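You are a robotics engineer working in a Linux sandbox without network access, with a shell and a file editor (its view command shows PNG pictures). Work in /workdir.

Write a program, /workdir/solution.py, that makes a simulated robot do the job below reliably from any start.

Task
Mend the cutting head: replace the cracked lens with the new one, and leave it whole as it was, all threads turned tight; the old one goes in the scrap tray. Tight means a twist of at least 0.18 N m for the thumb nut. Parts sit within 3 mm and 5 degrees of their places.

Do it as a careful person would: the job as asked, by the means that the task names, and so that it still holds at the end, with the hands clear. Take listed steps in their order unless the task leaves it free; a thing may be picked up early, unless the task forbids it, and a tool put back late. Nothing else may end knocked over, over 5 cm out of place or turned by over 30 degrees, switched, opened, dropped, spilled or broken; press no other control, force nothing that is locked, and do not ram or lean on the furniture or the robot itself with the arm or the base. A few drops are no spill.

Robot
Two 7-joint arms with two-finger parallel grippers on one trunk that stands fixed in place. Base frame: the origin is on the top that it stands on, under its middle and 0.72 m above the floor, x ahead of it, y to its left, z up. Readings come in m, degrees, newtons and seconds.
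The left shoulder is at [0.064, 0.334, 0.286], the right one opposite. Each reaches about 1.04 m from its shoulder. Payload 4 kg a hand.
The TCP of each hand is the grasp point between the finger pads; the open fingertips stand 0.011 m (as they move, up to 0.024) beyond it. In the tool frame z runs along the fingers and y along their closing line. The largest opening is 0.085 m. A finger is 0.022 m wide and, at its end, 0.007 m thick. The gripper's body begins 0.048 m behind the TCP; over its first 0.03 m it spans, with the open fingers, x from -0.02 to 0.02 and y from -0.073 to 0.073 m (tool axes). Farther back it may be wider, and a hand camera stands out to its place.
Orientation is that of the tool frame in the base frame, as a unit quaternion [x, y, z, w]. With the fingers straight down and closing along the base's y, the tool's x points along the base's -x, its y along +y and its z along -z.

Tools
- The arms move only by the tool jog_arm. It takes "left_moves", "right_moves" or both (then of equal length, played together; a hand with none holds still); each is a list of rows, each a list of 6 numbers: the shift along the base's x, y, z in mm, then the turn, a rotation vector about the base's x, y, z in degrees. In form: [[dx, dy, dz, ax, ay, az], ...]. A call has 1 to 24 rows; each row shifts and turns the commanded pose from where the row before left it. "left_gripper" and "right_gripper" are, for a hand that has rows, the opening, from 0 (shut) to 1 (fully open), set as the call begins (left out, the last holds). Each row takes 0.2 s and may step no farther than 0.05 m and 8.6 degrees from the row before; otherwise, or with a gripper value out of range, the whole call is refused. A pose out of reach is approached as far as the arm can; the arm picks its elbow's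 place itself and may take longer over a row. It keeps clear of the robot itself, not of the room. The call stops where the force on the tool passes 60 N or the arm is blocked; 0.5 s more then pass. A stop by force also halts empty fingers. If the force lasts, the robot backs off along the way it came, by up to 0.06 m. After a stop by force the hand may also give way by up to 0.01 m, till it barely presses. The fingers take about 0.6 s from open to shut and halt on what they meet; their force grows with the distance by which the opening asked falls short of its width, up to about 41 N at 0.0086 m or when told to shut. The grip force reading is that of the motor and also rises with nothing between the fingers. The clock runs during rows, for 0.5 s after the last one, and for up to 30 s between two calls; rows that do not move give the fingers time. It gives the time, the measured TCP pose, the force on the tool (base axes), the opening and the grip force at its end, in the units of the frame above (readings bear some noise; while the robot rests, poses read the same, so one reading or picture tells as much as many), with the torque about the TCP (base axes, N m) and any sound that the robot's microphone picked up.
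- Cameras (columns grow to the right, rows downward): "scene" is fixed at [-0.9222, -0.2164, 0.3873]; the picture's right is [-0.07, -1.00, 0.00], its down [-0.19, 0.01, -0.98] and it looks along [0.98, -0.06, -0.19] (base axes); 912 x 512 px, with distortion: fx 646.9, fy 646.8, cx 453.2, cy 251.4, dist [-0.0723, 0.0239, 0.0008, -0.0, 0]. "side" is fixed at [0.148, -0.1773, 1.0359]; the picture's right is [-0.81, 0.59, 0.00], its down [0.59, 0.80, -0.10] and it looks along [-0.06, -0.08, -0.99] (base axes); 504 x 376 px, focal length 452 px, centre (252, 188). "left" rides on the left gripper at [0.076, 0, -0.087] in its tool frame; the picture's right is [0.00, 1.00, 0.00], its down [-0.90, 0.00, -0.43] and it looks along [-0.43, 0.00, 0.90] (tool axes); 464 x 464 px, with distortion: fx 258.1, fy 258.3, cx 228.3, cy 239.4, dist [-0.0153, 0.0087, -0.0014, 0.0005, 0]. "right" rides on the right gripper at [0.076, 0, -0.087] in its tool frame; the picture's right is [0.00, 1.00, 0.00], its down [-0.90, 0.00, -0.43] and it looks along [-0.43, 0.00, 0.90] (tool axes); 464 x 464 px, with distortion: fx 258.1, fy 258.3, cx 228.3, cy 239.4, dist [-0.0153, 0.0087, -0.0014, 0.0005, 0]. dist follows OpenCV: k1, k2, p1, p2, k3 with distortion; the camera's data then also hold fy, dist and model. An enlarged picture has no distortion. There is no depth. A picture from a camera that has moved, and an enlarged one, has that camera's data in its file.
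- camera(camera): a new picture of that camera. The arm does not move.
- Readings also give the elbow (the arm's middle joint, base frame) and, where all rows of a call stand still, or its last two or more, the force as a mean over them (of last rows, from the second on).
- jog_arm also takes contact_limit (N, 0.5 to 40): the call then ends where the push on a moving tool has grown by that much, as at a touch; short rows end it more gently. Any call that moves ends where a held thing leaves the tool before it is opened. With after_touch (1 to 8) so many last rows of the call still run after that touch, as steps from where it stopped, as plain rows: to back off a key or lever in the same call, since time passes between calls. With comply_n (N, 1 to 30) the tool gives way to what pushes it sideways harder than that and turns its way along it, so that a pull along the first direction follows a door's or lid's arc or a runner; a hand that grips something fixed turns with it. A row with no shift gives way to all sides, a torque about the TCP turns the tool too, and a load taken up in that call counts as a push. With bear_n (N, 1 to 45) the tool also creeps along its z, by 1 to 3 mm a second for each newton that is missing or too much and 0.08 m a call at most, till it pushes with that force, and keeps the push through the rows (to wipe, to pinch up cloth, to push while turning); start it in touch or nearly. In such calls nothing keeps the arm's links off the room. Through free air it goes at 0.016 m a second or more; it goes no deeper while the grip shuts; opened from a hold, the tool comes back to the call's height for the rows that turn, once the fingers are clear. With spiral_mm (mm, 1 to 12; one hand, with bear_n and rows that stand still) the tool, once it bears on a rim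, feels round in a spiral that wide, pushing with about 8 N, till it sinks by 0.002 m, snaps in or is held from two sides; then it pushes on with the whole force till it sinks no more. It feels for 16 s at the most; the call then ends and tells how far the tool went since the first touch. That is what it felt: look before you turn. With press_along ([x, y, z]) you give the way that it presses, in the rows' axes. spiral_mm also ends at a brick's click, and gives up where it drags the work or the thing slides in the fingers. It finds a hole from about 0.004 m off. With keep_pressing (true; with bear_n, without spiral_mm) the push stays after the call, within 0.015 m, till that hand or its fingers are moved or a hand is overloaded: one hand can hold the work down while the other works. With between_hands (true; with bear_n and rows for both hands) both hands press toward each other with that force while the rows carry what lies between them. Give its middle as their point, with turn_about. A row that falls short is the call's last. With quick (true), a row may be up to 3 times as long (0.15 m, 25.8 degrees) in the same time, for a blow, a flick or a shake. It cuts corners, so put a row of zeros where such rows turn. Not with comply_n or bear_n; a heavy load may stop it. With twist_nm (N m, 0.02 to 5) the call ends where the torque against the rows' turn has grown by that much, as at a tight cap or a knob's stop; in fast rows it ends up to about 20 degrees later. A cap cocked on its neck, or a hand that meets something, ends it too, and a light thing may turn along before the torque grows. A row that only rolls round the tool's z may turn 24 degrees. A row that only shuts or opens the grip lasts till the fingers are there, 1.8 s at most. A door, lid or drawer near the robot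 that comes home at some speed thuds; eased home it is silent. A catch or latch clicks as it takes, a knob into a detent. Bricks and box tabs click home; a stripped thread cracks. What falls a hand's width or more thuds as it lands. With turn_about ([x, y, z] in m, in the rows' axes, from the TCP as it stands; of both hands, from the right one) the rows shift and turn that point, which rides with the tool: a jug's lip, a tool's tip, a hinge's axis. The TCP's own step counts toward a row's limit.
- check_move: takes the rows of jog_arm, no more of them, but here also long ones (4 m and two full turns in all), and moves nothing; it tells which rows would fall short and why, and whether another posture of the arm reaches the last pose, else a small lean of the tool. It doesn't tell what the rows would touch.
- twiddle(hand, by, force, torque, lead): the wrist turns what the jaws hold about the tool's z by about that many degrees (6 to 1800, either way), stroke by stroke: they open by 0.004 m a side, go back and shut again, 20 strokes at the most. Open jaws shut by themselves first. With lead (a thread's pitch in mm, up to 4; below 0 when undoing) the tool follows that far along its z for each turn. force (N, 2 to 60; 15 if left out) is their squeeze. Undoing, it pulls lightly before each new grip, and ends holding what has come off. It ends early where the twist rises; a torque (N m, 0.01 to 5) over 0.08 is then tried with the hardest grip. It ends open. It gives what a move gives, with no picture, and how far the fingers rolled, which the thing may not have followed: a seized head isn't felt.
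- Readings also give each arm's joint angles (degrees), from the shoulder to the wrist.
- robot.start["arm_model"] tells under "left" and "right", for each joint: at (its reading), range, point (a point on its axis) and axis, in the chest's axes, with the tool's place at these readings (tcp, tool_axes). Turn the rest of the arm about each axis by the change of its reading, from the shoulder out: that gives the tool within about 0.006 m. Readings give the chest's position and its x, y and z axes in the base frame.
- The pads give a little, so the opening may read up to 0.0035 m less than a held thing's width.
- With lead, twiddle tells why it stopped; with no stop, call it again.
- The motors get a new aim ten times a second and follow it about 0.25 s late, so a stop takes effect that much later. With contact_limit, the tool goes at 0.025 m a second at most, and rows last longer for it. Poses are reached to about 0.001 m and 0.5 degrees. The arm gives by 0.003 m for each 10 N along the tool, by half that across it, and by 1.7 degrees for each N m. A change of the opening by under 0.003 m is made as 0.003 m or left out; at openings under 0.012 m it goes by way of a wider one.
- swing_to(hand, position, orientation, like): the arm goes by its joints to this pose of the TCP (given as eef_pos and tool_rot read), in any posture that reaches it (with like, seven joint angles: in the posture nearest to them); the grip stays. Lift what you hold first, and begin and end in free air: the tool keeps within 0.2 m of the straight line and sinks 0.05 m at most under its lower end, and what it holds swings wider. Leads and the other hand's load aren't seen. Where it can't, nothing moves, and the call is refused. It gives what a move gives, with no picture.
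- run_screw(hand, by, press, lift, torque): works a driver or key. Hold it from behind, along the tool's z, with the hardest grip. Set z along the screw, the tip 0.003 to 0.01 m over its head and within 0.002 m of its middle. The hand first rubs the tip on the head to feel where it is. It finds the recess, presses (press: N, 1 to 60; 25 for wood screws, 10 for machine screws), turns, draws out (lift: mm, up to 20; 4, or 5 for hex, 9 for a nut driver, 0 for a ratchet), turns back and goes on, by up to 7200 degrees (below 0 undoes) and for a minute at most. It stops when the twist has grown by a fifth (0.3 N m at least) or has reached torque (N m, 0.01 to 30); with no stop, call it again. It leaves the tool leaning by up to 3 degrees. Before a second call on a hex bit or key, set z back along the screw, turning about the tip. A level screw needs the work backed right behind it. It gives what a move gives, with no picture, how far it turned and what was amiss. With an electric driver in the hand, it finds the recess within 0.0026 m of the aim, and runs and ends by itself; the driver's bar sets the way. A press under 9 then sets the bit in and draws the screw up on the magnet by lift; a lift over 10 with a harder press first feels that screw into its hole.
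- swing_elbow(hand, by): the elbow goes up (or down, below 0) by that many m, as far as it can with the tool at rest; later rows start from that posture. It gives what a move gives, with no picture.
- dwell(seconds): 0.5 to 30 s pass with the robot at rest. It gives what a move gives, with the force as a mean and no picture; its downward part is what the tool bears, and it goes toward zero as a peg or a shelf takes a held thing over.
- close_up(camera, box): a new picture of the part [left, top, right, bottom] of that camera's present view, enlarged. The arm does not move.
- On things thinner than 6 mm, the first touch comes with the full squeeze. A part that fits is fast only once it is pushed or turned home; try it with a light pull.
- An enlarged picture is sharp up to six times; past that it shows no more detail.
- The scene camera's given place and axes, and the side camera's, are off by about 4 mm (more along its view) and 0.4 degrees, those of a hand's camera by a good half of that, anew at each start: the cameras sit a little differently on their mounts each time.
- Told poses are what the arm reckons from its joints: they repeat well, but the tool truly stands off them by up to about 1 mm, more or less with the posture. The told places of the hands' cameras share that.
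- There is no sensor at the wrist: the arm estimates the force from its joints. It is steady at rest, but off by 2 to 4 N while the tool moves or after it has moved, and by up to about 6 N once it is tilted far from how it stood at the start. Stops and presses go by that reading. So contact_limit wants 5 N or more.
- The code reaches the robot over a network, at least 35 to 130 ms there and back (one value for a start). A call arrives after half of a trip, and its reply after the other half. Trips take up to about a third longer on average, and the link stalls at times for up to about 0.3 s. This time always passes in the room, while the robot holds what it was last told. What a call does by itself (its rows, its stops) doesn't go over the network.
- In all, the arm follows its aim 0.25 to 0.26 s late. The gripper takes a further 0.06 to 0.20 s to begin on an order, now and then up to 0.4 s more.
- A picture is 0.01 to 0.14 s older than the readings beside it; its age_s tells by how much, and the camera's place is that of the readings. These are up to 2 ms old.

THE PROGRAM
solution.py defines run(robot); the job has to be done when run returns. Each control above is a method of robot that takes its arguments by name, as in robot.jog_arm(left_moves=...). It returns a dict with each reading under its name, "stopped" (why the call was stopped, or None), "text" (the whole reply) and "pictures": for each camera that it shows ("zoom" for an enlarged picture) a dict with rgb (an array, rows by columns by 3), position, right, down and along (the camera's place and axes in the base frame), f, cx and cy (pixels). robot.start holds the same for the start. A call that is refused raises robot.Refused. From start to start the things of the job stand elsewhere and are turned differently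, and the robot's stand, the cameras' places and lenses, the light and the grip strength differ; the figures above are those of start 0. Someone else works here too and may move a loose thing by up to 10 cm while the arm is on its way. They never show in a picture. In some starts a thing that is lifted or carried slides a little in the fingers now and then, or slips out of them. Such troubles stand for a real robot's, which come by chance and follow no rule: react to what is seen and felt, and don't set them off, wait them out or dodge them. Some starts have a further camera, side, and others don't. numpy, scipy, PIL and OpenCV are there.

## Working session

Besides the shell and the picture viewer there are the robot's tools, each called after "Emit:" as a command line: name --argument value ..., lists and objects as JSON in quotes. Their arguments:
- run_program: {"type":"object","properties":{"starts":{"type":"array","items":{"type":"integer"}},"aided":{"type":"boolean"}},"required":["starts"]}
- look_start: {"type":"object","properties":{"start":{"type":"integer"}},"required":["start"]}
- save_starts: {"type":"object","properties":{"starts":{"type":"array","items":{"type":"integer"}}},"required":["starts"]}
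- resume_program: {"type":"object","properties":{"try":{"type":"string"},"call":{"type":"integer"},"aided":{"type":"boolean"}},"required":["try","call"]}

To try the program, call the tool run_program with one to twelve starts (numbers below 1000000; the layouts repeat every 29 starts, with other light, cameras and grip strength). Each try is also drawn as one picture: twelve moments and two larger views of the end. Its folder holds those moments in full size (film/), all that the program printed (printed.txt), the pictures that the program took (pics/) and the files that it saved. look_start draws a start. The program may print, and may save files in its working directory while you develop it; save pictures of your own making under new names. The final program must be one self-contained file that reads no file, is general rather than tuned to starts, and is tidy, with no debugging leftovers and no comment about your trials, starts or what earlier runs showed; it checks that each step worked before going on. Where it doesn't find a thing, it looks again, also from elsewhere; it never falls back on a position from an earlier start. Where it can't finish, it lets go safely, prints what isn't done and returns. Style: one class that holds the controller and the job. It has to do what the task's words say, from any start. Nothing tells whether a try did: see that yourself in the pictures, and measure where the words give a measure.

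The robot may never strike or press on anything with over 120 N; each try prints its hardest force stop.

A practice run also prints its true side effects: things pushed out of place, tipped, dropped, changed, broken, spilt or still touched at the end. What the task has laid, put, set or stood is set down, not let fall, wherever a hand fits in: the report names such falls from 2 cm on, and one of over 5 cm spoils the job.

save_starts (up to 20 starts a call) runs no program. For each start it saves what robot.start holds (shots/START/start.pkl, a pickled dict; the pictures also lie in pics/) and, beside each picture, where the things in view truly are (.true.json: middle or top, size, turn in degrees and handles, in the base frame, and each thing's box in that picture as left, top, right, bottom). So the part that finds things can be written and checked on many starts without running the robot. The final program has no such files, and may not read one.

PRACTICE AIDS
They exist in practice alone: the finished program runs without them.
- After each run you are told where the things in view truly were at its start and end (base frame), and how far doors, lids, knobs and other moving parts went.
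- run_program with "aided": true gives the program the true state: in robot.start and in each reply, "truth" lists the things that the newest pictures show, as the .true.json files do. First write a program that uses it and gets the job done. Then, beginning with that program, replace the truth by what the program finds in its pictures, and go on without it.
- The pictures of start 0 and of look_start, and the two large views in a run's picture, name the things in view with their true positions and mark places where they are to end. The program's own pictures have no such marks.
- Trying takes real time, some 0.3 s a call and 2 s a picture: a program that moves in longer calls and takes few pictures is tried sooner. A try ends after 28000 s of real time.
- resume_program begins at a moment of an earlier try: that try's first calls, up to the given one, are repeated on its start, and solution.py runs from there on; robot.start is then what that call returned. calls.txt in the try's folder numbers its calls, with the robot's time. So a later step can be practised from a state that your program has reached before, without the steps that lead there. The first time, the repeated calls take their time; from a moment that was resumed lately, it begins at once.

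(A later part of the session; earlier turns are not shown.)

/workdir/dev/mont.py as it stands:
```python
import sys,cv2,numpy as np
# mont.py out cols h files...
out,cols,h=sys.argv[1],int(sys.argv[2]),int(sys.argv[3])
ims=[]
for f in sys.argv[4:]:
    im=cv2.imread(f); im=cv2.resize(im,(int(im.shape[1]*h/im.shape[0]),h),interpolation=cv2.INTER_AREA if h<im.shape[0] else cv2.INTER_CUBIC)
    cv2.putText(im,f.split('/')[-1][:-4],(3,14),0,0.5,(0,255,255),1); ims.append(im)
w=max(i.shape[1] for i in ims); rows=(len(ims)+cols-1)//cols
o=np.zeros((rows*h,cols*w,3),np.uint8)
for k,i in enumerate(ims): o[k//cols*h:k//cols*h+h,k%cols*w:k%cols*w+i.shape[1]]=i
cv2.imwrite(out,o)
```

```bash
cd /workdir; sed -n 760,1100p dev/main.py; cat dev/tail.py; cat dev/lg.sh; cat dev/ed.py
```

```text
                    return
        for number in range(len(STATIONS)):
            if self.travel(self.station(self.hand, number)) and self.find(thing, self.look(self.hand)):
                return
        raise RuntimeError(f'the {thing.name} is nowhere to be seen')

    def views(self, point, height, ahead, spacing):
        """Up to three poses of the hand, turned far apart, that show a point ahead of the fingers."""
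        shifts = spacing * np.arange(-4, 5)
        x, y, yaw = combinations(shifts, shifts, self.bearing(self.hand, point) + np.arange(-135, 136, 15))
        poses = frame(point[0] + x, point[1] + y, height, yaw)
        off = np.linalg.norm(carry(np.linalg.inv(poses), [point])[:, 0, :2] - (ahead, 0), axis=1)
        good = self.in_reach(self.hand, poses, 0.006) & (off < 4 * spacing)
        good[good] = self.clearance(poses[good], self.moving_points(), widen(self.terrain(), 0.02)) > 0.01
        if not good.any():
            return []
        low, high = yaw[good].min(), yaw[good].max()
        middle, spread = (low + high) / 2, min((high - low) / 2, 80)
        return [poses[good][np.argmin(np.abs(yaw[good] - middle - turn) + 12 * off[good] / spacing)]
                for turn in (spread, 0, -spread)]

    def inspect(self, thing):
        """Check in an enlarged picture that a thing lies where it should, and note just where."""
        picture = self.zoom(self.hand, carry(thing.pose, thing.shell))
        if thing.place == 'head':
            freedom = (0.0002, 0.0002, 0.004, 0, 0, 0) if thing.is_nut else (0.002, 0.002, 0.004, 2, 0, 0)
        else:
            lift = 0.003 if thing.outline == PLATE and self.hand not in self.camera_error else 0
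            freedom = (0.005, 0.005, lift, 0 if thing.is_nut else 5, 0, 0)
        pose, quality = self.fit(thing, picture, thing.pose, freedom)
        if quality < (0.5 if thing.outline == PLATE or thing.is_nut and thing.place != 'head' else 0.25):
            thing.place = None
        elif thing.place != 'head':
            thing.pose = frame(z=thing.pose[2, 3] - pose[2, 3]) @ pose
        elif np.linalg.norm(pose[:3, 3] - thing.pose[:3, 3]) > 0.003:
            raise RuntimeError(f'the {thing.name} does not sit in its place')
        return thing.place is not None

    def measure_head(self):
        """Look at the head's top plate from three sides. That gives its pose as this arm reckons it,
        and how far the camera sits off its told place."""
        plate = [part for part in self.parts if part.place == 'head' and not part.is_nut][-1]
        error = self.camera_error.get(self.hand, np.zeros(3))
        rows, seen, yaws = [], [], []
        for view in self.views(plate.pose[:3, 3], 0.175, 0.02, 0.015):
            if self.travel(view):
                self.look(self.hand)
                picture = self.zoom(self.hand, carry(plate.pose, plate.shell))
                pose, quality = self.fit(self.head if plate is self.covers[-1] else plate, picture,
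                                         self.head.pose if plate is self.covers[-1] else plate.pose,
                                         (0.005, 0.005, 0.005, 4, 0, 0))
                if quality > 0.45:
                    rows.append(np.c_[np.eye(3)[:, :2], -picture['hand_axes']])
                    seen.append(pose[:3, 3] - (0, 0, 0 if plate is self.covers[-1] else plate.seat[2, 3]))
                    yaws.append(state_of(np.linalg.inv(self.head.pose) @ pose)[3])
        if len(rows) < 2:
            raise RuntimeError('the head could not be measured')
        rows.append(0.1 * np.eye(5)[2:])
        answer = np.linalg.lstsq(np.vstack(rows), np.concatenate(seen + [np.zeros(3)]), rcond=None)[0]
        self.camera_error[self.hand] = error + answer[2:]
        self.head.pose = frame(*answer[:2], 0, state_of(self.head.pose)[3] + np.median(yaws))
        self.head_measured_by = self.hand
        for part in self.parts:
            if part.place == 'head':
                part.pose = self.head.pose @ part.seat

    def measure_grasp(self, part):
        """See how the part really lies between the fingers; it may have slid."""
        hand = frame(*self.measured(self.hand))
        expected = hand @ np.linalg.inv(self.grasp)
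        picture = self.zoom(self.hand, carry(expected, part.shell))
        yaw = 0 if part.is_nut else 1
        pose, quality = self.fit(part, picture, expected, (0.003, 0.001, 0.0003, yaw, 0, 0))
        for x, z, pitch in zip(*combinations([0, -0.006, 0.006], [0, -0.005], [0, -10, 10])):
            if quality > (0.6 if part.is_nut else 0.7):
                break
            slid = self.fit(part, picture, expected @ frame(x, 0, z, 0, pitch), (0.005, 0.001, 0.005, yaw, 8, 0))
            if slid[1] > quality + 0.08:
                pose, quality = slid
        if quality > 0.35:
            self.grasp = np.linalg.inv(pose) @ hand

    def cracked(self, picture, pose):
        """The cracked glass is dark against its mount; the new one is bright."""
        def brightness(*radii):
            points = np.stack([rim((radius,) * 3, self.old_lens.height, radius / 6)[0] for radius in radii])
            return np.median(sample(picture['rgb'], project(picture, carry(pose, points)))[..., 0])
        return brightness(0.003, 0.005) < 0.72 * brightness(0.0155, 0.0165)

    def contour(self, thing, pose, picture):
        """The edges by which a thing is measured, with their normals, in its own frame, and the image
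        that shows them: a plate's top face and holes, or the silhouette of a nut or the tray."""
        if thing.outline == PLATE:
            edges = [rim(PLATE, thing.height)]
            if thing is not self.head and thing.place != 'head':
                points, normals = rim(HOLE, thing.height, 0.0012)
                edges += [(points + (x, 0, 0), -normals) for x in (STUD, -STUD)]
            return *map(np.vstack, zip(*edges)), picture['rgb']
        eye = carry(np.linalg.inv(pose), [picture['position']])[0]
        points, normals = rim(thing.outline, thing.height, 0.0015 if thing.is_nut else 0.005)
        near = ((eye - points) * normals).sum(1) > 0
        points[near, 2] = 0.023 if thing.is_nut else 0
        if thing.is_nut:
            foot, outward = rim(SHANK, 0, 0.001)
            beside_knob = np.linalg.norm((foot + (eye - foot) * 0.023 / eye[2])[:, :2], axis=1) > KNOB[0]
            shown = beside_knob & (((eye - foot) * outward).sum(1) > 0)
            keep = ~(near & shown.any() & (np.abs(np.cross(points, eye)[:, 2]) < SHANK[0] * np.linalg.norm(eye[:2])))
            keep &= (np.abs(points[:, 1]) < 0.0105) | (thing is not self.held)
            points, normals = np.vstack([points[keep], foot[shown]]), np.vstack([normals[keep], outward[shown]])
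        return points, normals, cv2.GaussianBlur(self.mask(picture, thing.colour), (0, 0), 1.5)

    def fit(self, thing, picture, guess, freedom):
        """Move a thing's contour onto the edges in a picture. `freedom` tells how far each of its
        six coordinates may be off. Gives the pose and the share of the contour that lies on edges."""
        points, normals, image = self.contour(thing, guess, picture)
        scale = picture['f'] / np.linalg.norm(carry(guess, points).mean(0) - picture['position'])
        free = np.diag(freedom)[np.flatnonzero(freedom)]
        change = np.zeros(len(free))

        def pixels(change, offset=0):
            return project(picture, carry(guess @ frame(*change @ free), points + offset))

        def misses(change):
            return ((pixels(change) - edges) * across).sum(1)[found] / scale

        for reach in (0.007, 0.004, 0.002, 0.001):
            along = pixels(change, 1e-4 * np.cross((0, 0, 1), normals)) - pixels(change)
            along /= np.linalg.norm(along, axis=1, keepdims=True) + 1e-12
            across = along[:, ::-1] * (-1, 1)
            edges, found = self.edges(image, pixels(change), along, across, max(4.0, reach * scale))
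            change = least_squares(lambda change: np.r_[misses(change) * 5 / reach, 0.3 * change], change,
                                   loss='cauchy', max_nfev=12).x
        tolerance = max(0.0003 if thing.outline == PLATE else 0.0006, 1.5 / scale) * (2 if thing is self.tray else 1)
        return guess @ frame(*change @ free), (np.abs(misses(change)) < tolerance).sum() / len(points)

    @staticmethod
    def edges(image, pixels, along, across, reach):
        """From inside each contour point outward: the first strong change of colour, and whether there is one."""
        steps = np.arange(-reach, reach + 0.01, 0.5)
        probes = pixels[:, None] + steps[:, None] * across[:, None]
        profile = sum(sample(image, probes + k * along[:, None], cv2.BORDER_REPLICATE) for k in (-1, 0, 1)) / 3
        slope = np.linalg.norm(gaussian_filter1d(np.atleast_3d(profile), 1.6, axis=1, order=1, mode='nearest'), axis=2)
        before, here, after = slope[:, :-2], slope[:, 1:-1], slope[:, 2:]
        peaks = (here >= before) & (here > after) & (here > np.maximum(0.016, 0.45 * slope.max(1, keepdims=True)))
        first = np.arange(len(pixels)), peaks.argmax(1)
        curve = np.minimum(before[first] - 2 * here[first] + after[first], -1e-9)
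        offset = steps[first[1] + 1] + np.clip(0.25 * (before[first] - after[first]) / curve, -0.5, 0.5)
        return pixels + offset[:, None] * across, peaks.any(1)

    # ---------------------------------------------------------------- gripping

    def grip(self, opening):
        self.drive([self.aim[self.hand]], **{self.hand + '_gripper': opening / FULL_OPENING})

    def take_hold(self, part):
        self.grip(0)
        self.held = part
        return self.holding()

    def release(self):
        self.grip(OPENING)
        self.held = None

    def holding(self):
        return abs(self.reading[self.hand + '_width'] + 0.001 - 2 * self.held.outline[1]) < 0.004

    def still_held(self):
        """Tells whether the part is still in the fingers; if not, it is noted as lost near the hand."""
        if self.held and not self.holding():
            self.held.place, self.held.pose = None, self.held_pose()
            self.release()
        return self.held is not None

    def held_pose(self):
        return frame(*self.measured(self.hand)) @ np.linalg.inv(self.grasp)

    def moving_points(self):
        if self.held is None:
            return self.hand_points
        return np.vstack([self.hand_points, carry(np.linalg.inv(self.grasp), self.held.shell)])

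    # ---------------------------------------------------------------- moving

    def measured(self, hand):
        """The hand's state, its yaw counted the way in which the last joint is wound."""
        pose = frame(*self.reading[hand + '_eef_pos'])
        pose[:3, :3] = Rotation.from_quat(self.reading[hand + '_tool_rot']).as_matrix() * (1, -1, -1)
        state = state_of(pose)
        wound = self.bearing(hand, state) - SIDE[hand] * self.reading[hand + '_joint angles'][6]
        state[3] = wound + wrap(state[3] - wound)
        return state

    def unwound(self, pose):
        """The state of a pose, with the yaw that the working hand can turn to."""
        state = state_of(pose)
        state[3] = self.bearing(self.hand, pose[:3, 3] + WRIST * pose[:3, 2]) + self.wrist_turn(self.hand, pose)
        return state

    @staticmethod
    def station(hand, number):
        x, y, yaw = STATIONS[number]
        return frame(x, SIDE[hand] * y, STATION_HEIGHT, SIDE[hand] * yaw)

    def rows(self, hand, states):
        poses = frame(*np.vstack([self.aim[hand], states]).T)
        turns = Rotation.from_matrix(poses[1:, :3, :3] @ np.swapaxes(poses[:-1, :3, :3], 1, 2))
        return np.c_[1000 * np.diff(poses[:, :3, 3], axis=0), turns.as_rotvec(degrees=True)].tolist()

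    def move_both(self, goals):
        count = max(len(line(self.aim[hand], goal, 0.03, 8.4)) for hand, goal in goals.items())
        paths = {hand: self.rows(hand, np.linspace(self.aim[hand], goal, count + 1)[1:]) for hand, goal in goals.items()}
        for first in range(0, count, 24):
            moves = {hand + '_moves': rows[first:first + 24] for hand, rows in paths.items()}
            self.reading.update(self.robot.jog_arm(**moves))
            if self.reading['stopped']:
                raise RuntimeError('an arm was stopped while looking round')
        self.aim = {hand: self.measured(hand) for hand in SIDE}

    def drive(self, states, **options):
        """Send the working hand through the states, one row each. Tells whether it was not stopped."""
        hand = self.hand
        for first in range(0, len(states), 24):
            part = np.array(states[first:first + 24])
            self.reading.update(self.robot.jog_arm(**{hand + '_moves': self.rows(hand, part)}, **options))
            if 'out of reach' in self.reading['text']:
                self.aim[hand] = self.measured(hand)
                return False
            if self.reading['stopped']:
                way = np.vstack([np.linspace(a, b, 20) for a, b in zip([self.aim[hand], *part], part)])
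                self.aim[hand] = way[np.linalg.norm((way - self.measured(hand)) * np.repeat((1000, 1), 3), axis=1).argmin()]
                return False
            self.aim[hand] = part[-1]
        return True

    def resync(self):
        """In free air: draw the reckoned aim toward where the hand really stands."""
        self.aim[self.hand] = self.aim[self.hand] + 0.7 * (self.measured(self.hand) - self.aim[self.hand])

    def glide(self, pose):
        self.drive(line(self.aim[self.hand], self.unwound(pose), 0.012, 6))
        self.resync()

    def rise(self, height):
        start = self.aim[self.hand]
        self.drive(line(start, start + (0, 0, height, 0, 0, 0), 0.008, 6))
        self.resync()

    def align(self, pose, tolerance=0.0004):
        for _ in range(3):
            error = np.abs(self.measured(self.hand) - self.unwound(pose))
            if np.hypot(*error[:2]) < tolerance and error[2] < 0.0012 and error[3:].max() < 1500 * tolerance:
                return
            self.glide(pose)

    def lower(self, pose, step, force=7):
        """Go down to a pose, but stop at a touch. Gives the height that is left."""
        goal = self.unwound(pose)
        left = np.inf
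        for _ in range(4):
            free = self.drive(line(self.aim[self.hand], goal, step, 6), contact_limit=force)
            before, left = left, self.measured(self.hand)[2] - goal[2]
            if free or left < 0.002 or before - left < 0.0007 or self.held and not self.holding():
                break
        return left

    def first_short(self, states):
        """The first of the states that the robot says it would not reach, or None."""
        text = self.robot.check_move(**{self.hand + '_moves': self.rows(self.hand, states[:24])})['text']
        if 'fall short' not in text:
            return None
        return int(re.search(r'fall short\D*(\d+)', text).group(1)) - 1

    def travel(self, goal, then=None):
        """Go to a pose by up to three straight legs that keep clear of everything, provided that the
        pose `then` is in reach from there. Tells whether there was such a way."""
        self.raise_elbow()
        start, end = self.aim[self.hand], self.unwound(goal)
        places = [middle + shift for middle in (start[:2], end[:2], (start[:2] + end[:2]) / 2)
                  for shift in ((0, 0), *rim((0.07,) * 3, spacing=1)[0][:, :2])]
        nodes = np.array([start, end] + [(*place, z, *turn) for place in places for turn in (start[3:], end[3:])
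                                         for z in (max(start[2], end[2]), 0.2, 0.345)])
        costs = cdist(*[nodes * np.repeat((1, 0.001), 3)] * 2) + 0.03 * (1 - np.eye(len(nodes)))
        weighed = np.eye(len(nodes), dtype=bool)
        points, tight = self.moving_points(), self.terrain()
        roomy = np.maximum(widen(tight, 0.012), widen(tight * (tight > 0.13) * (tight < 1), 0.035)) + 0.008
        refusals = 0
        while refusals < 5 and weighed.sum() < 2500:
            totals = costs[0][:, None] + costs + costs[:, 1]
            route = (0, *np.unravel_index(totals.argmin(), totals.shape), 1)
            legs = [leg for leg in zip(route, route[1:]) if leg[0] != leg[1]]
            if np.isinf(totals.min()):
                break
            leg = next((leg for leg in legs if not weighed[leg]), None)
            if leg:
                costs[leg] += self.toll(*nodes[list(leg)], points, tight, roomy)
                weighed[leg] = True
                continue
            checks = [np.linspace(*nodes[list(leg)], 7)[1:] for leg in legs]
            short = self.first_short(np.vstack(checks + ([] if then is None else [self.unwound(then)])))
            if short is None:
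                return self.follow([nodes[leg[1]] for leg in legs])
            if short >= 6 * len(legs):
                break
            costs[legs[short // 6]] = np.inf
            refusals += 1
        return False

    def toll(self, start, end, points, tight, roomy):
        """What a leg costs beyond its length: a little where it is cramped, all where it is blocked."""
        poses = frame(*line(start, end, 0.012, 6).T)
        if not self.in_reach(self.hand, poses).all():
            return np.inf
        if np.allclose(start[[0, 1, 3]], end[[0, 1, 3]]) and end[2] > start[2]:
            return 0
        cramped = poses[self.clearance(poses, points, roomy) < 0]
        return np.inf if (self.clearance(cramped, points, tight) < 0.003).any() else 0.04 * len(cramped)

    def follow(self, corners):
        states = []
        for start, end in zip([self.aim[self.hand], *corners], corners):
            states += [*line(start, end, 0.02 if self.held else 0.03, 8), end]
        if not self.drive(states[:-1]) and self.reading['stopped'] and (self.held is None or self.holding()):
            raise RuntimeError('the arm met something on its way')
        self.resync()
        return True

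    def raise_elbow(self):
        """The elbow sinks sideways as the hand rolls to and fro; bring it back up."""
        if abs(self.reading[self.hand + '_joint angles'][2]) > 55:
            self.reading.update(self.robot.swing_elbow(hand=self.hand, by=0.2))

    def take_turn(self, hand, work):
        """Make this hand the working one. The other arm folds back, leaning away from the work."""
        idle = OTHER[hand]
        facing = np.clip(-SIDE[idle] * self.bearing(idle, work[:3, 3]), -25, 40)
        near = np.linalg.norm(work[:2, 3] - self.shoulder[idle][:2]) < 0.18
        if hand == self.hand and not (near and abs(facing - self.folded[idle]) > 10):
            return
        if self.hand and not self.travel(self.station(self.hand, 0)):
            raise RuntimeError('the arm finds no way back')
        joints = (FOLDED + (facing, 0, 0, 0, 0, 0, 0)).tolist()


# ======================= development harness
import sys, time, traceback
def _fmt(a,n=1): return '['+' '.join(('%.'+str(n)+'f')%v for v in np.ravel(a))+']'
def _st(s): return _fmt(np.asarray(s)*[1e3,1e3,1e3,1,1,1])
class _Log:
    def __init__(s,robot): s._r=robot; s.start=robot.start; s.Refused=robot.Refused; s.n=0; s.m=None; s.truth={}
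    def __getattr__(s,name):
        def call(**k):
            s.n+=name!='check_move'
            try: r=getattr(s._r,name)(**k)
            except s.Refused as e: print('#%d REFUSED'%s.n,name,k if name!='jog_arm' else '',e); raise
            h=k.get('hand') or k.get('camera') or ('left' if 'left_moves' in k else 'right')
            who='<'.join([f.name for f in traceback.extract_stack()[-2::-1] if f.name not in('drive','w','call')][:2])
            ex=' '.join(l for l in r['text'].split('\n') if not l.startswith(("left_","right_","chest","clock","left joints","right joints")))
            if name=='check_move':
                if 'every row' not in r['text']: print('#%d check(%s) %d rows:'%(s.n,who,len(k[h+'_moves'])),ex[:330])
            elif name in('camera','close_up'):
                s.truth=r.get('truth',[]); print('#%d pic'%s.n,h,who)
            else:
                if s.m: s.m.reading.update(r)
                o={a:b for a,b in k.items() if 'moves' not in a and a not in('hand','position','orientation','like')}
                print('#%d %.0fs %s %s'%(s.n,r['clock'],h[0],who),_st(s.m.measured(h)),'F',_fmt(r[h+'_force']),'T%.2f'%r[h+'_ft_torque'][2],'w%.1f'%(r[h+'_width']*1e3),'j3,7',_fmt(np.array(r[h+'_joint angles'])[[2,6]],0),'STOP' if r['stopped'] else '',ex[:200])
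            return r
        return call
def _wrap(name,show):
    f=getattr(HeadMender,name)
    def w(s,*a,**k):
        t=time.process_time(); r=f(s,*a,**k); txt=show(s,r,*a)
        if txt is not None: print('   >',name,txt,'cpu%.1f'%(time.process_time()-t))
        return r
    setattr(HeadMender,name,w)
def _tr(s,th,pose):
    n='thumb nut' if th.is_nut else 'nozzle block' if th is s.head else th.name
    c=[t for t in s.robot.truth if t['name']==n]
    if not c: return ''
    t=min(c,key=lambda t:np.linalg.norm(t['centre'][:2]-pose[:2,3]))
    return 'TRUE %s z%.0f yaw%d tilt%d'%(_fmt(np.array(t['centre'][:2])*1e3,0),t['foot_top_z'][0]*1e3,t['yaw'],t['tilt'])
_wrap('fit',lambda s,r,th,p,g,f:'%s %s q%.2f d%s %s'%(th.name,_st(state_of(r[0])),r[1],_st(state_of(np.linalg.inv(g)@r[0])),_tr(s,th,r[0])))
_wrap('approach',lambda s,r,p,pl:'%s -> %s via %s grasp %s'%(p.name,pl,r,_st(state_of(s.grasp))))
_wrap('pick',lambda s,r,p:'%s %s'%(p.name,r))
_wrap('put',lambda s,r,p,pl:'%s %s now %s'%(p.name,pl,p.place))
_wrap('search',lambda s,r,p:'%s'%p.name)
_wrap('screw',lambda s,r,*a:'%s idle %.2f'%(r,np.mean(s.idle_twists[s.hand])))
_wrap('travel',lambda s,r,g,*a:None if r else 'FAILED '+_st(state_of(g)))
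_wrap('measure_head',lambda s,r:'%s cam %s'%(_st(state_of(s.head.pose)),_fmt(s.camera_error[s.hand]*1e3)))
def _map(m,name):
    h=m.terrain(); im=cv2.applyColorMap((np.sqrt(np.clip(h/0.3,0,1))*255).astype(np.uint8),cv2.COLORMAP_JET); im[(m.bench==0)&(h==0)]=60
    cv2.imwrite(name,im[::-1,::-1])
_wrap('choose_hand',lambda s,r:_map(s,'map0.png'))
def run(robot):
    out=sys.stdout; sys.stdout=open('log.txt','w',buffering=1)
    L=_Log(robot); m=L.m=HeadMender(L)
    try: m.mend(); _map(m,'map1.png')
    except Exception: print(traceback.format_exc()); print(traceback.format_exc()[-300:],file=out)
    sys.stdout=out; m.report()
sed -E "s/ j3,7 \[[^]]*\]//; s/ cpu0\.[0-9]//; s/-0\.0([] ])/0\1/g; s/ 0\.0([] ])/ 0\1/g; s/ 0\.0([] ])/ 0\1/g; s/  +/ /g; s/stopped in row ([0-9]+) \([a-z]+ hand\): the /r\1 /; s/; the commanded pose.*//; s/on the tool changed by as much as was asked//" "$@" | grep -v "pic "
import re
class Ed:
    def __init__(s,f='/workdir/dev/main.py'): s.f=f; s.t=open(f).read()
    def rep(s,a,b):
        assert s.t.count(a)==1,(s.t.count(a),a); s.t=s.t.replace(a,b)
    def fn(s,name,new):
        m=re.search(r'^(    @staticmethod\n)?    def %s\(.*?(?=^    def |^    @|^    # ----|^\n^def )'%name,s.t,re.S|re.M); assert m,name
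        s.t=s.t[:m.start()]+(new.strip('\n')+'\n\n' if new else '')+s.t[m.end():]
    def save(s): open(s.f,'w').write(s.t)
```

```bash
cd /workdir; sed -n 1100,1130p dev/main.py; ls runs | tail -15; sh dev/lg.sh runs/012_start0/log.txt | sed -n 1,75p | cut -c1-250
```

```text
        joints = (FOLDED + (facing, 0, 0, 0, 0, 0, 0)).tolist()
        self.swing(idle, self.forward(idle, joints), joints)
        self.folded[idle] = facing
        if self.folded.pop(hand, None) is not None:
            self.swing(hand, self.station(hand, 0), self.rest[hand])
        self.hand = hand
        self.grip(OPENING)

    def swing(self, hand, pose, joints):
        orientation = Rotation.from_matrix(pose[:3, :3] * (1, -1, -1)).as_quat()
        self.reading.update(self.robot.swing_to(hand=hand, position=pose[:3, 3].tolist(),
                                                orientation=orientation.tolist(), like=list(joints)))
        self.aim[hand] = self.measured(hand)
        if self.reading['stopped']:
            raise RuntimeError(f'the {hand} arm was stopped in its swing')

    def forward(self, hand, joints):
        """The hand's pose at these joint angles."""
        model = self.robot.start['arm_model'][hand]
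        pose = frame(*self.chest)
        for angle, rest, point, axis in zip(joints, model['at'], np.array(model['point']), np.array(model['axis'])):
            turn = np.eye(4)
            turn[:3, :3] = Rotation.from_rotvec(axis * (angle - rest), degrees=True).as_matrix()
            pose = pose @ frame(*point) @ turn @ frame(*-point)
        tool = frame(*model['tcp'])
        tool[:3, :3] = np.transpose(model['tool_axes']) * (1, -1, -1)
        return pose @ tool


def run(robot):
    HeadMender(robot).mend()
010_start57
011_start3
011_start9
012_start0
012_start1
012_start10
012_start11
012_start12
012_start17
012_start2
012_start20
012_start24
012_start28
012_start4
012_start8
#1 1s l move_both<survey [458.8 -33.5 387.1 -180.0 0 0] F [-0.1 0.3 0.1] T0.01 w85.2 
#2 2s l move_both<survey [458.8 -33.5 387.1 -180.0 0 0] F [0.0 0.3 0.2] T0.00 w85.2 
#3 7s l move_both<survey [339.5 240.8 401.0 -9.8 -0.1 0.1] F [-0.9 -0.8 -0.1] T-0.05 w85.2 
 > fit new lens [20.0 -176.9 0 125.2 0 0] q1.00 d[-1.5 -3.3 0 -0.8 0 0] TRUE [23 -177] z0 yaw125 tilt0
 > fit cutting head [174.3 -275.4 0 135.0 0 0] q0.79 d[1.0 1.1 0 -3.0 0 0] TRUE [177 -276] z70 yaw-45 tilt0
 > fit scrap tray [306.1 -413.8 0 99.5 0 0] q1.00 d[2.1 -1.7 0 -2.5 0 0] TRUE [308 -414] z0 yaw-81 tilt0
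#9 16s l move_both<survey [299.4 209.3 400.2 -85.5 0.2 -0.3] F [0.1 0.2 0.1] T0.00 w85.2 
#12 21s l move_both<survey [361.2 451.5 400.0 50.3 0.2 0.2] F [-0.5 -0.1 0.2] T0.01 w85.2 
#15 24s l move_both<survey [339.5 239.3 400.0 -10.0 -0.2 0] F [0.2 1.5 0.2] T-0.07 w85.2 
#16 31s r swing<take_turn [-54.5 -726.9 367.9 -85.4 1.1 0.2] F [-0.3 0.5 0.1] T0.04 w85.2 
#17 32s l grip<take_turn [339.5 239.4 399.9 -10.0 -0.2 -0.1] F [0.2 1.3 0.6] T-0.09 w43.9 
#18 38s l follow<travel [159.9 -276.2 175.0 -4.9 0.2 0] F [1.1 0.8 -0.9] T-0.13 w43.9 
 > fit cutting head [171.7 -276.3 -2.0 135.1 0 0] q0.72 d[1.2 2.6 -2.0 0.1 0 0] TRUE [177 -276] z70 yaw-45 tilt0
#21 42s l follow<travel [173.9 -259.5 174.7 -79.7 -0.1 0.1] F [1.2 -0.1 1.0] T-0.05 w43.9 
 > fit cutting head [175.2 -270.3 -1.8 135.1 0 0] q0.70 d[3.0 -4.2 -1.8 0.1 0 0] TRUE [177 -276] z70 yaw-45 tilt0
#24 45s l follow<travel [203.7 -245.4 173.9 -154.7 -0.1 -0.1] F [-0.5 0.7 1.1] T-0.13 w43.9 
 > fit cutting head [182.1 -272.6 -1.8 135.1 0 0] q0.68 d[-3.5 -7.4 -1.8 0.1 0 0] TRUE [177 -276] z70 yaw-45 tilt0
 > measure_head [177.3 -275.8 0 135.1 0 0] cam [5.7 1.0 1.9]
#26 check(first_short<travel) 13 rows: left hand would fall short: row 11, 12, 13 (row 11: the arm would meet the other arm; short by 0.005 m and 0 degrees; no clear posture reaches the last pose from here; it does with the tool turned by [-14.0, 4.0
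#26 check(first_short<travel) 13 rows: left hand would fall short: row 11, 12, 13 (row 11: the arm would meet the other arm; short by 0.004 m and 0 degrees; no clear posture reaches the last pose from here; it does with the tool turned by [-14.0, 4.0
#26 check(first_short<travel) 13 rows: left hand would fall short: row 11, 12 (row 11: the arm would meet the other arm; short by 0.003 m and 0 degrees; no clear posture reaches the last pose from here; it does with the tool turned by [-14.0, 4.0, 0]
#26 check(first_short<travel) 13 rows: left hand would fall short: row 11, 12, 13 (row 11: the arm would meet the other arm; short by 0.005 m and 0 degrees; no clear posture reaches the last pose from here; it does with the tool turned by [-14.0, 4.0
#26 check(first_short<travel) 19 rows: left hand would fall short: row 16, 17, 18, 19 (row 16: the arm would meet the other arm; short by 0.005 m and 0 degrees; no clear posture reaches the last pose from here; it does with the tool turned by [-14.0,
 > travel FAILED [153.2 -251.8 155.0 -106.3 0 0]
#27 50s l follow<travel [153.7 -251.9 155.7 -81.3 0.1 0.1] F [1.2 0.8 -0.7] T0.09 w43.9 
 > approach first thumb nut -> bench via bench grasp [0.0 0 45.0 0 0 0] cpu1.2
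#28 51s l glide<align [153.8 -251.8 155.4 -81.3 0.1 -0.1] F [1.1 1.3 -0.3] T0.14 w43.9 
#29 52s l glide<align [152.7 -252.0 155.2 -81.3 0.1 -0.1] F [1.5 0.4 0] T0.24 w43.9 
#30 53s l glide<align [152.8 -252.0 155.2 -81.3 0.1 -0.1] F [1.5 0.3 0] T0.24 w43.9 
#31 54s l lower<pick [152.9 -251.3 127.8 -81.3 0.1 -0.1] F [-1.2 0.1 0.5] T0.09 w43.9 
#32 56s l grip<take_hold [153.0 -252.1 128.6 -81.3 0 0] F [-1.7 1.1 0.2] T0.15 w25.7 
#32 check(first_short<stroke) 10 rows: left hand would fall short: row 2, 3, 4, 5, 6, 7, 8, 9, 10 (row 2: the arm would meet the robot's body; short by 0 m and 8.0 degrees; another posture of the arm reaches the last pose)
#33 57s l grip<regrip [153.2 -252.1 128.5 -81.3 0.1 -0.1] F [-0.9 0.3 0.3] T0.09 w34.3 
#33 check(first_short<stroke) 2 rows: left hand would fall short: row 1, 2 (row 1: the arm would meet the other arm; short by 0 m and 4.0 degrees; no clear posture reaches the last pose from here; it does with the tool turned by [-14.0, 4.0, 0] degre
#34 58s l grip<take_hold [153.1 -252.2 128.5 -81.4 -0.6 -0.1] F [-1.7 -0.6 0.5] T0.01 w25.7 
#34 check(first_short<stroke) 10 rows: left hand would fall short: row 2, 3, 4, 5, 6, 7, 8, 9, 10 (row 2: the arm would meet the robot's body; short by 0 m and 8.0 degrees; another posture of the arm reaches the last pose)
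#35 59s l grip<regrip [153.2 -251.7 128.2 -81.3 0 0] F [-1.5 -0.2 1.4] T0.00 w34.3 
#35 check(first_short<stroke) 2 rows: left hand would fall short: row 1, 2 (row 1: the arm would meet the other arm; short by 0 m and 4.0 degrees; no clear posture reaches the last pose from here; it does with the tool turned by [-14.0, 4.0, 0] degre
#36 61s l grip<take_hold [153.0 -251.9 128.5 -81.3 0 0] F [-1.7 -0.8 1.0] T0.10 w25.7 
#36 check(first_short<stroke) 10 rows: left hand would fall short: row 2, 3, 4, 5, 6, 7, 8, 9, 10 (row 2: the arm would meet the robot's body; short by 0 m and 8.0 degrees; another posture of the arm reaches the last pose)
#37 62s l grip<regrip [153.0 -251.8 128.4 -81.3 0 0] F [-1.1 -0.4 0.8] T-0.05 w34.3 
#37 check(first_short<stroke) 2 rows: left hand would fall short: row 1, 2 (row 1: the arm would meet the other arm; short by 0 m and 4.0 degrees; no clear posture reaches the last pose from here; it does with the tool turned by [-14.0, 4.0, 0] degre
#38 63s l grip<take_hold [153.0 -251.9 128.5 -81.3 0 0] F [-2.1 -0.1 1.8] T-0.18 w25.7 
#38 check(first_short<stroke) 10 rows: left hand would fall short: row 2, 3, 4, 5, 6, 7, 8, 9, 10 (row 2: the arm would meet the robot's body; short by 0 m and 8.0 degrees; another posture of the arm reaches the last pose)
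#39 64s l grip<regrip [153.0 -251.9 128.4 -81.2 0 0] F [-1.3 -0.4 0.5] T-0.08 w34.3 
#39 check(first_short<stroke) 2 rows: left hand would fall short: row 1, 2 (row 1: the arm would meet the other arm; short by 0 m and 4.0 degrees; no clear posture reaches the last pose from here; it does with the tool turned by [-14.0, 4.0, 0] degre
#40 66s l grip<take_hold [153.0 -251.9 128.5 -81.3 0 0] F [-1.6 -0.7 0.6] T-0.06 w25.7 
#40 check(first_short<stroke) 10 rows: left hand would fall short: row 2, 3, 4, 5, 6, 7, 8, 9, 10 (row 2: the arm would meet the robot's body; short by 0 m and 8.0 degrees; another posture of the arm reaches the last pose)
#41 67s l grip<regrip [153.0 -251.9 128.4 -81.2 0 0] F [-1.5 -0.5 0.7] T-0.06 w34.3 
#41 check(first_short<stroke) 2 rows: left hand would fall short: row 1, 2 (row 1: the arm would meet the other arm; short by 0 m and 4.0 degrees; no clear posture reaches the last pose from here; it does with the tool turned by [-14.0, 4.0, 0] degre
#42 68s l grip<take_hold [153.0 -251.9 128.5 -81.3 0 0] F [-1.3 -1.0 0.7] T0.00 w25.7 
#42 check(first_short<stroke) 10 rows: left hand would fall short: row 2, 3, 4, 5, 6, 7, 8, 9, 10 (row 2: the arm would meet the robot's body; short by 0 m and 8.0 degrees; another posture of the arm reaches the last pose)
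#43 69s l grip<regrip [153.0 -251.8 128.5 -81.2 0 0] F [-1.4 -0.6 0.7] T-0.06 w34.3 
#43 check(first_short<stroke) 2 rows: left hand would fall short: row 1, 2 (row 1: the arm would meet the other arm; short by 0 m and 4.0 degrees; no clear posture reaches the last pose from here; it does with the tool turned by [-14.0, 4.0, 0] degre
#44 71s l grip<take_hold [153.0 -251.9 128.6 -81.2 0 0] F [-1.0 -0.2 1.3] T0.03 w25.7 
#44 check(first_short<stroke) 10 rows: left hand would fall short: row 2, 3, 4, 5, 6, 7, 8, 9, 10 (row 2: the arm would meet the robot's body; short by 0 m and 8.0 degrees; another posture of the arm reaches the last pose)
#45 72s l grip<regrip [153.0 -251.9 128.5 -81.2 0 0] F [-1.4 -0.6 0.6] T-0.04 w34.3 
#45 check(first_short<stroke) 2 rows: left hand would fall short: row 1, 2 (row 1: the arm would meet the other arm; short by 0 m and 4.0 degrees; no clear posture reaches the last pose from here; it does with the tool turned by [-14.0, 4.0, 0] degre
#46 73s l grip<take_hold [153.0 -251.8 128.5 -81.2 0 0] F [-2.2 -0.1 1.2] T-0.16 w25.7 
#46 check(first_short<stroke) 10 rows: left hand would fall short: row 2, 3, 4, 5, 6, 7, 8, 9, 10 (row 2: the arm would meet the robot's body; short by 0 m and 8.0 degrees; another posture of the arm reaches the last pose)
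#47 74s l grip<regrip [153.0 -251.8 128.5 -81.2 0 0] F [-1.3 -0.7 0.7] T-0.06 w34.3 
#47 check(first_short<stroke) 2 rows: left hand would fall short: row 1, 2 (row 1: the arm would meet the other arm; short by 0 m and 4.0 degrees; no clear posture reaches the last pose from here; it does with the tool turned by [-14.0, 4.0, 0] degre
#48 76s l grip<take_hold [153.0 -251.8 128.5 -81.2 0 0] F [-0.9 -0.4 2.1] T-0.08 w25.7 
#48 check(first_short<stroke) 10 rows: left hand would fall short: row 2, 3, 4, 5, 6, 7, 8, 9, 10 (row 2: the arm would meet the robot's body; short by 0 m and 8.0 degrees; another posture of the arm reaches the last pose)
#49 77s l grip<regrip [153.0 -251.8 128.5 -81.2 0 0] F [-0.9 -0.7 0.9] T-0.10 w34.3 
#49 check(first_short<stroke) 2 rows: left hand would fall short: row 1, 2 (row 1: the arm would meet the other arm; short by 0 m and 4.0 degrees; no clear posture reaches the last pose from here; it does with the tool turned by [-14.0, 4.0, 0] degre
#50 78s l grip<take_hold [153.0 -251.8 128.5 -81.2 0 0] F [-1.0 -0.5 0.8] T-0.02 w25.7 
#50 check(first_short<stroke) 10 rows: left hand would fall short: row 2, 3, 4, 5, 6, 7, 8, 9, 10 (row 2: the arm would meet the robot's body; short by 0 m and 8.0 degrees; another posture of the arm reaches the last pose)
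#51 79s l grip<regrip [153.0 -251.8 128.5 -81.2 0 0] F [-1.2 -0.7 0.4] T-0.08 w34.3 
#51 check(first_short<stroke) 2 rows: left hand would fall short: row 1, 2 (row 1: the arm would meet the other arm; short by 0 m and 4.0 degrees; no clear posture reaches the last pose from here; it does with the tool turned by [-14.0, 4.0, 0] degre
#52 80s l grip<take_hold [153.0 -251.8 128.6 -81.2 0 0] F [-1.0 -0.2 0.7] T-0.03 w25.7 
#52 check(first_short<stroke) 10 rows: left hand would fall short: row 2, 3, 4, 5, 6, 7, 8, 9, 10 (row 2: the arm would meet the robot's body; short by 0 m and 8.0 degrees; another posture of the arm reaches the last pose)
#53 82s l grip<regrip [153.0 -251.8 128.5 -81.2 0 0] F [-1.3 -0.6 0.3] T-0.10 w34.3 
#53 check(first_short<stroke) 2 rows: left hand would fall short: row 1, 2 (row 1: the arm would meet the other arm; short by 0 m and 4.0 degrees; no clear posture reaches the last pose from here; it does with the tool turned by [-14.0, 4.0, 0] degre
#54 83s l grip<take_hold [153.0 -251.8 128.6 -81.2 0 0] F [-0.9 -0.6 0.4] T0.02 w25.7 
```

```bash
cd /workdir; sh dev/lg.sh runs/012_start24/log.txt | grep -v "regrip\|unscrew\|take_hold\|align" | tail -40 | cut -c1-250
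```

```text
#304 552s l rise<put [176.2 -274.3 136.0 -44.9 -0.3 0.1] F [-0.6 0.9 -1.5] T-0.04 w44.3 
 > fit spacer plate [176.8 -274.3 47.7 -45.2 0 0] q0.99 d[0.5 0 -0.3 0 0 0] TRUE [177 -276] z48 yaw-45 tilt0
 > put spacer plate head now head
#306 555s l follow<travel [337.7 -313.3 81.7 -75.0 0.1 -0.2] F [-0.4 1.2 -1.1] T-0.10 w44.3 
 > approach window cell -> head via head grasp [0.0 0 26.5 0 0 0]
 > fit window cell [337.3 -313.2 0 -75.1 0 0] q1.00 d[0 0 0 0 0 0] TRUE [337 -315] z0 yaw-75 tilt0
#309 559s l lower<pick [337.1 -313.2 26.1 -74.9 0.2 0] F [0.1 0.5 -0.9] T0.14 w44.3 
#311 563s l rise<pick [337.1 -313.7 80.6 -74.9 0 0.2] F [0.6 1.6 -2.9] T-0.24 w35.3 
 > pick window cell True
#312 566s l follow<travel [176.8 -273.1 136.8 -45.3 -0.3 -0.1] F [0.7 1.0 0] T-0.11 w35.3 
 > fit window cell [176.9 -272.1 109.6 -45.5 -0.3 -0.1] q0.85 d[-0.8 0.8 -0.7 -0.2 0 0] TRUE [178 -274] z110 yaw-45 tilt0
#317 571s l lower<thread_on [176.5 -274.9 115.4 -44.9 0.1 0.3] F [-0.4 -0.2 0.2] T-0.06 w35.3 
#318 573s l lower<thread_on [176.4 -275.3 85.1 -44.9 0 0.3] F [1.3 1.0 1.0] T0.09 w35.3 
#319 574s l grip<release [176.6 -275.4 83.9 -45.0 0.1 0.3] F [0.4 0.4 0.1] T0.18 w44.3 
#320 576s l rise<put [176.4 -275.0 137.8 -45.0 0 0.3] F [-0.8 1.0 -1.4] T-0.10 w44.3 
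 > fit window cell [177.1 -273.8 57.8 -45.1 0 0] q0.97 d[0.4 0.6 -0.2 0.2 0 0] TRUE [177 -276] z58 yaw-45 tilt0
 > put window cell head now head
#322 579s l follow<travel [150.8 -112.4 81.7 -75.4 -0.1 -0.1] F [-0.6 0.6 0] T-0.09 w44.3 
 > approach nozzle block -> head via head grasp [0.0 0 26.5 0 0 0]
 > fit nozzle block [150.5 -113.0 0 -75.2 0 0] q1.00 d[0.3 -0.3 0 0 0 0] TRUE [150 -115] z0 yaw-75 tilt0
#325 583s l lower<pick [151.1 -112.9 26.2 -75.2 0.2 0] F [0.2 0.5 0.1] T0.01 w44.3 
#327 586s l rise<pick [150.7 -113.2 79.8 -75.2 0 0] F [0.0 1.0 -0.4] T0.01 w0.0 STOP r7 held thing left the tool
#328 587s l grip<release [150.7 -113.2 79.4 -75.2 0 0] F [0.3 0.3 -0.1] T-0.08 w44.3 
 > pick nozzle block False
#330 590s l follow<travel [110.9 -113.5 200.6 -4.1 -0.2 -0.2] F [0.4 -0.2 -0.7] T-0.17 w44.3 
#332 594s l follow<travel [150.9 -73.6 200.4 -79.3 -0.2 0] F [-0.1 0.7 -0.8] T-0.15 w44.3 
#334 597s l follow<travel [191.2 -73.2 200.2 -153.8 0.1 0.2] F [-1.2 0.6 -0.6] T-0.13 w44.3 
#336 602s l follow<travel [72.0 -113.1 330.0 -4.2 0.1 -0.3] F [0.4 1.4 -1.0] T-0.16 w44.3 
#338 605s l follow<travel [150.7 -32.8 329.6 -79.2 0 0.4] F [-0.1 0.2 -0.9] T-0.09 w44.3 
#340 609s l follow<travel [230.1 -73.7 329.5 -153.9 0.1 -0.2] F [1.2 1.1 0] T0.06 w44.3 
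#342 614s l follow<travel [339.7 240.4 399.6 -9.6 0 0] F [0.0 0.3 -1.3] T0.07 w44.3 
#344 618s l follow<travel [299.8 209.7 399.3 -85.2 -0.1 0.1] F [0.5 -0.6 -1.4] T-0.03 w44.3 
#346 623s l follow<travel [359.2 449.7 399.6 50.1 0 -0.1] F [-0.1 -0.8 -0.1] T-0.11 w44.3 
#348 627s l follow<travel [520.5 219.3 399.1 -10.0 0.3 0.4] F [0.5 1.4 -1.5] T0.07 w44.3 
#350 633s l follow<travel [200.6 660.0 400.1 119.7 -0.1 -0.1] F [0.6 0 -1.1] T0.00 w44.3 
Stopped: the nozzle block is nowhere to be seen.
#352 635s l grip<withdraw [199.7 660.6 400.0 119.7 -0.1 -0.1] F [0.1 0.8 -1.0] T-0.06 w44.3 
#353 636s l raise_elbow<travel [199.8 660.5 400.0 119.7 -0.1 -0.1] F [0.1 0.8 -1.1] T-0.06 w44.3 left hand out of reach, approached as far as the arm can: row 1
#354 641s l follow<travel [339.1 239.6 399.0 -10.1 -0.1 -0.2] F [0.1 0.6 -0.8] T0.01 w44.3 
Not done: the nozzle block is not on the head; the first thumb nut is not on the head; the second thumb nut is not on the head; the first thumb nut is not tightened; the second thumb nut is not tightened.
```

```bash
cd /workdir; ls runs/012_start24 runs/012_start24/pics | tail -50 | tr '\n' ' '; cat runs/012_start24/printed.txt | tail -20; python3 dev/mont.py /tmp/m.png 3 464 runs/012_start24/pics/329_left.png runs/012_start24/pics/331_left.png runs/012_start24/pics/333_left.png runs/012_start24/pics/335_left.png runs/012_start24/pics/337_left.png runs/012_start24/pics/339_left.png
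```

```text
405_zoom.json 405_zoom.png 406_zoom.json 406_zoom.png 414_zoom.json 414_zoom.png 417_zoom.json 417_zoom.png 424_zoom.json 424_zoom.png 434_zoom.json 434_zoom.png 437_zoom.json 437_zoom.png 444_zoom.json 444_zoom.png 453_zoom.json 453_zoom.png 456_zoom.json 456_zoom.png 463_zoom.json 463_zoom.png 471_zoom.json 471_zoom.png 474_zoom.json 474_zoom.png 481_left.json 481_left.png 484_left.json 484_left.png 487_left.json 487_left.png 490_left.json 490_left.png 493_left.json 493_left.png 496_left.json 496_left.png 499_left.json 499_left.png 503_left.json 503_left.png 506_left.json 506_left.png 509_left.json 509_left.png 512_left.json 512_left.png 515_left.json 515_left.png Not done: the nozzle block is not on the head; the first thumb nut is not on the head; the second thumb nut is not on the head; the first thumb nut is not tightened; the second thumb nut is not tightened.[ WARN:0@0.010] global loadsave.cpp:275 findDecoder imread_('runs/012_start24/pics/329_left.png'): can't open/read file: check file path/integrity
Traceback (most recent call last):
  File "/workdir/dev/mont.py", line 6, in <module>
    im=cv2.imread(f); im=cv2.resize(im,(int(im.shape[1]*h/im.shape[0]),h),interpolation=cv2.INTER_AREA if h<im.shape[0] else cv2.INTER_CUBIC)
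                                            ^^^^^^^^
AttributeError: 'NoneType' object has no attribute 'shape'
```

View /tmp/m.png

```text
The path /tmp/m.png does not exist. Please provide a valid path.
```

```bash
cd /workdir; ls runs/012_start24; tail -45 runs/012_start24/calls.txt | cut -c1-120 | head -20; P=runs/012_start24/pics; python3 dev/mont.py /tmp/m.png 3 464 $P/481_left.png $P/484_left.png $P/487_left.png $P/490_left.png $P/493_left.png $P/496_left.png
```

```text
calls.txt
film
film.png
log.txt
map0.png
map1.png
pics
printed.txt
solution.py
427 578.9 s jog_arm
428 579.1 s close_up
429 579.9 s jog_arm
430 582.8 s jog_arm
431 584.3 s jog_arm
432 586.2 s jog_arm
433 587.4 s jog_arm
434 587.5 s camera
435 587.9 s check_move
436 590.3 s jog_arm
437 590.4 s camera
438 590.8 s check_move
439 593.5 s jog_arm
440 593.6 s camera
441 594.0 s check_move
442 596.7 s jog_arm
443 596.8 s camera
444 597.2 s check_move
445 601.7 s jog_arm
446 601.8 s camera
```

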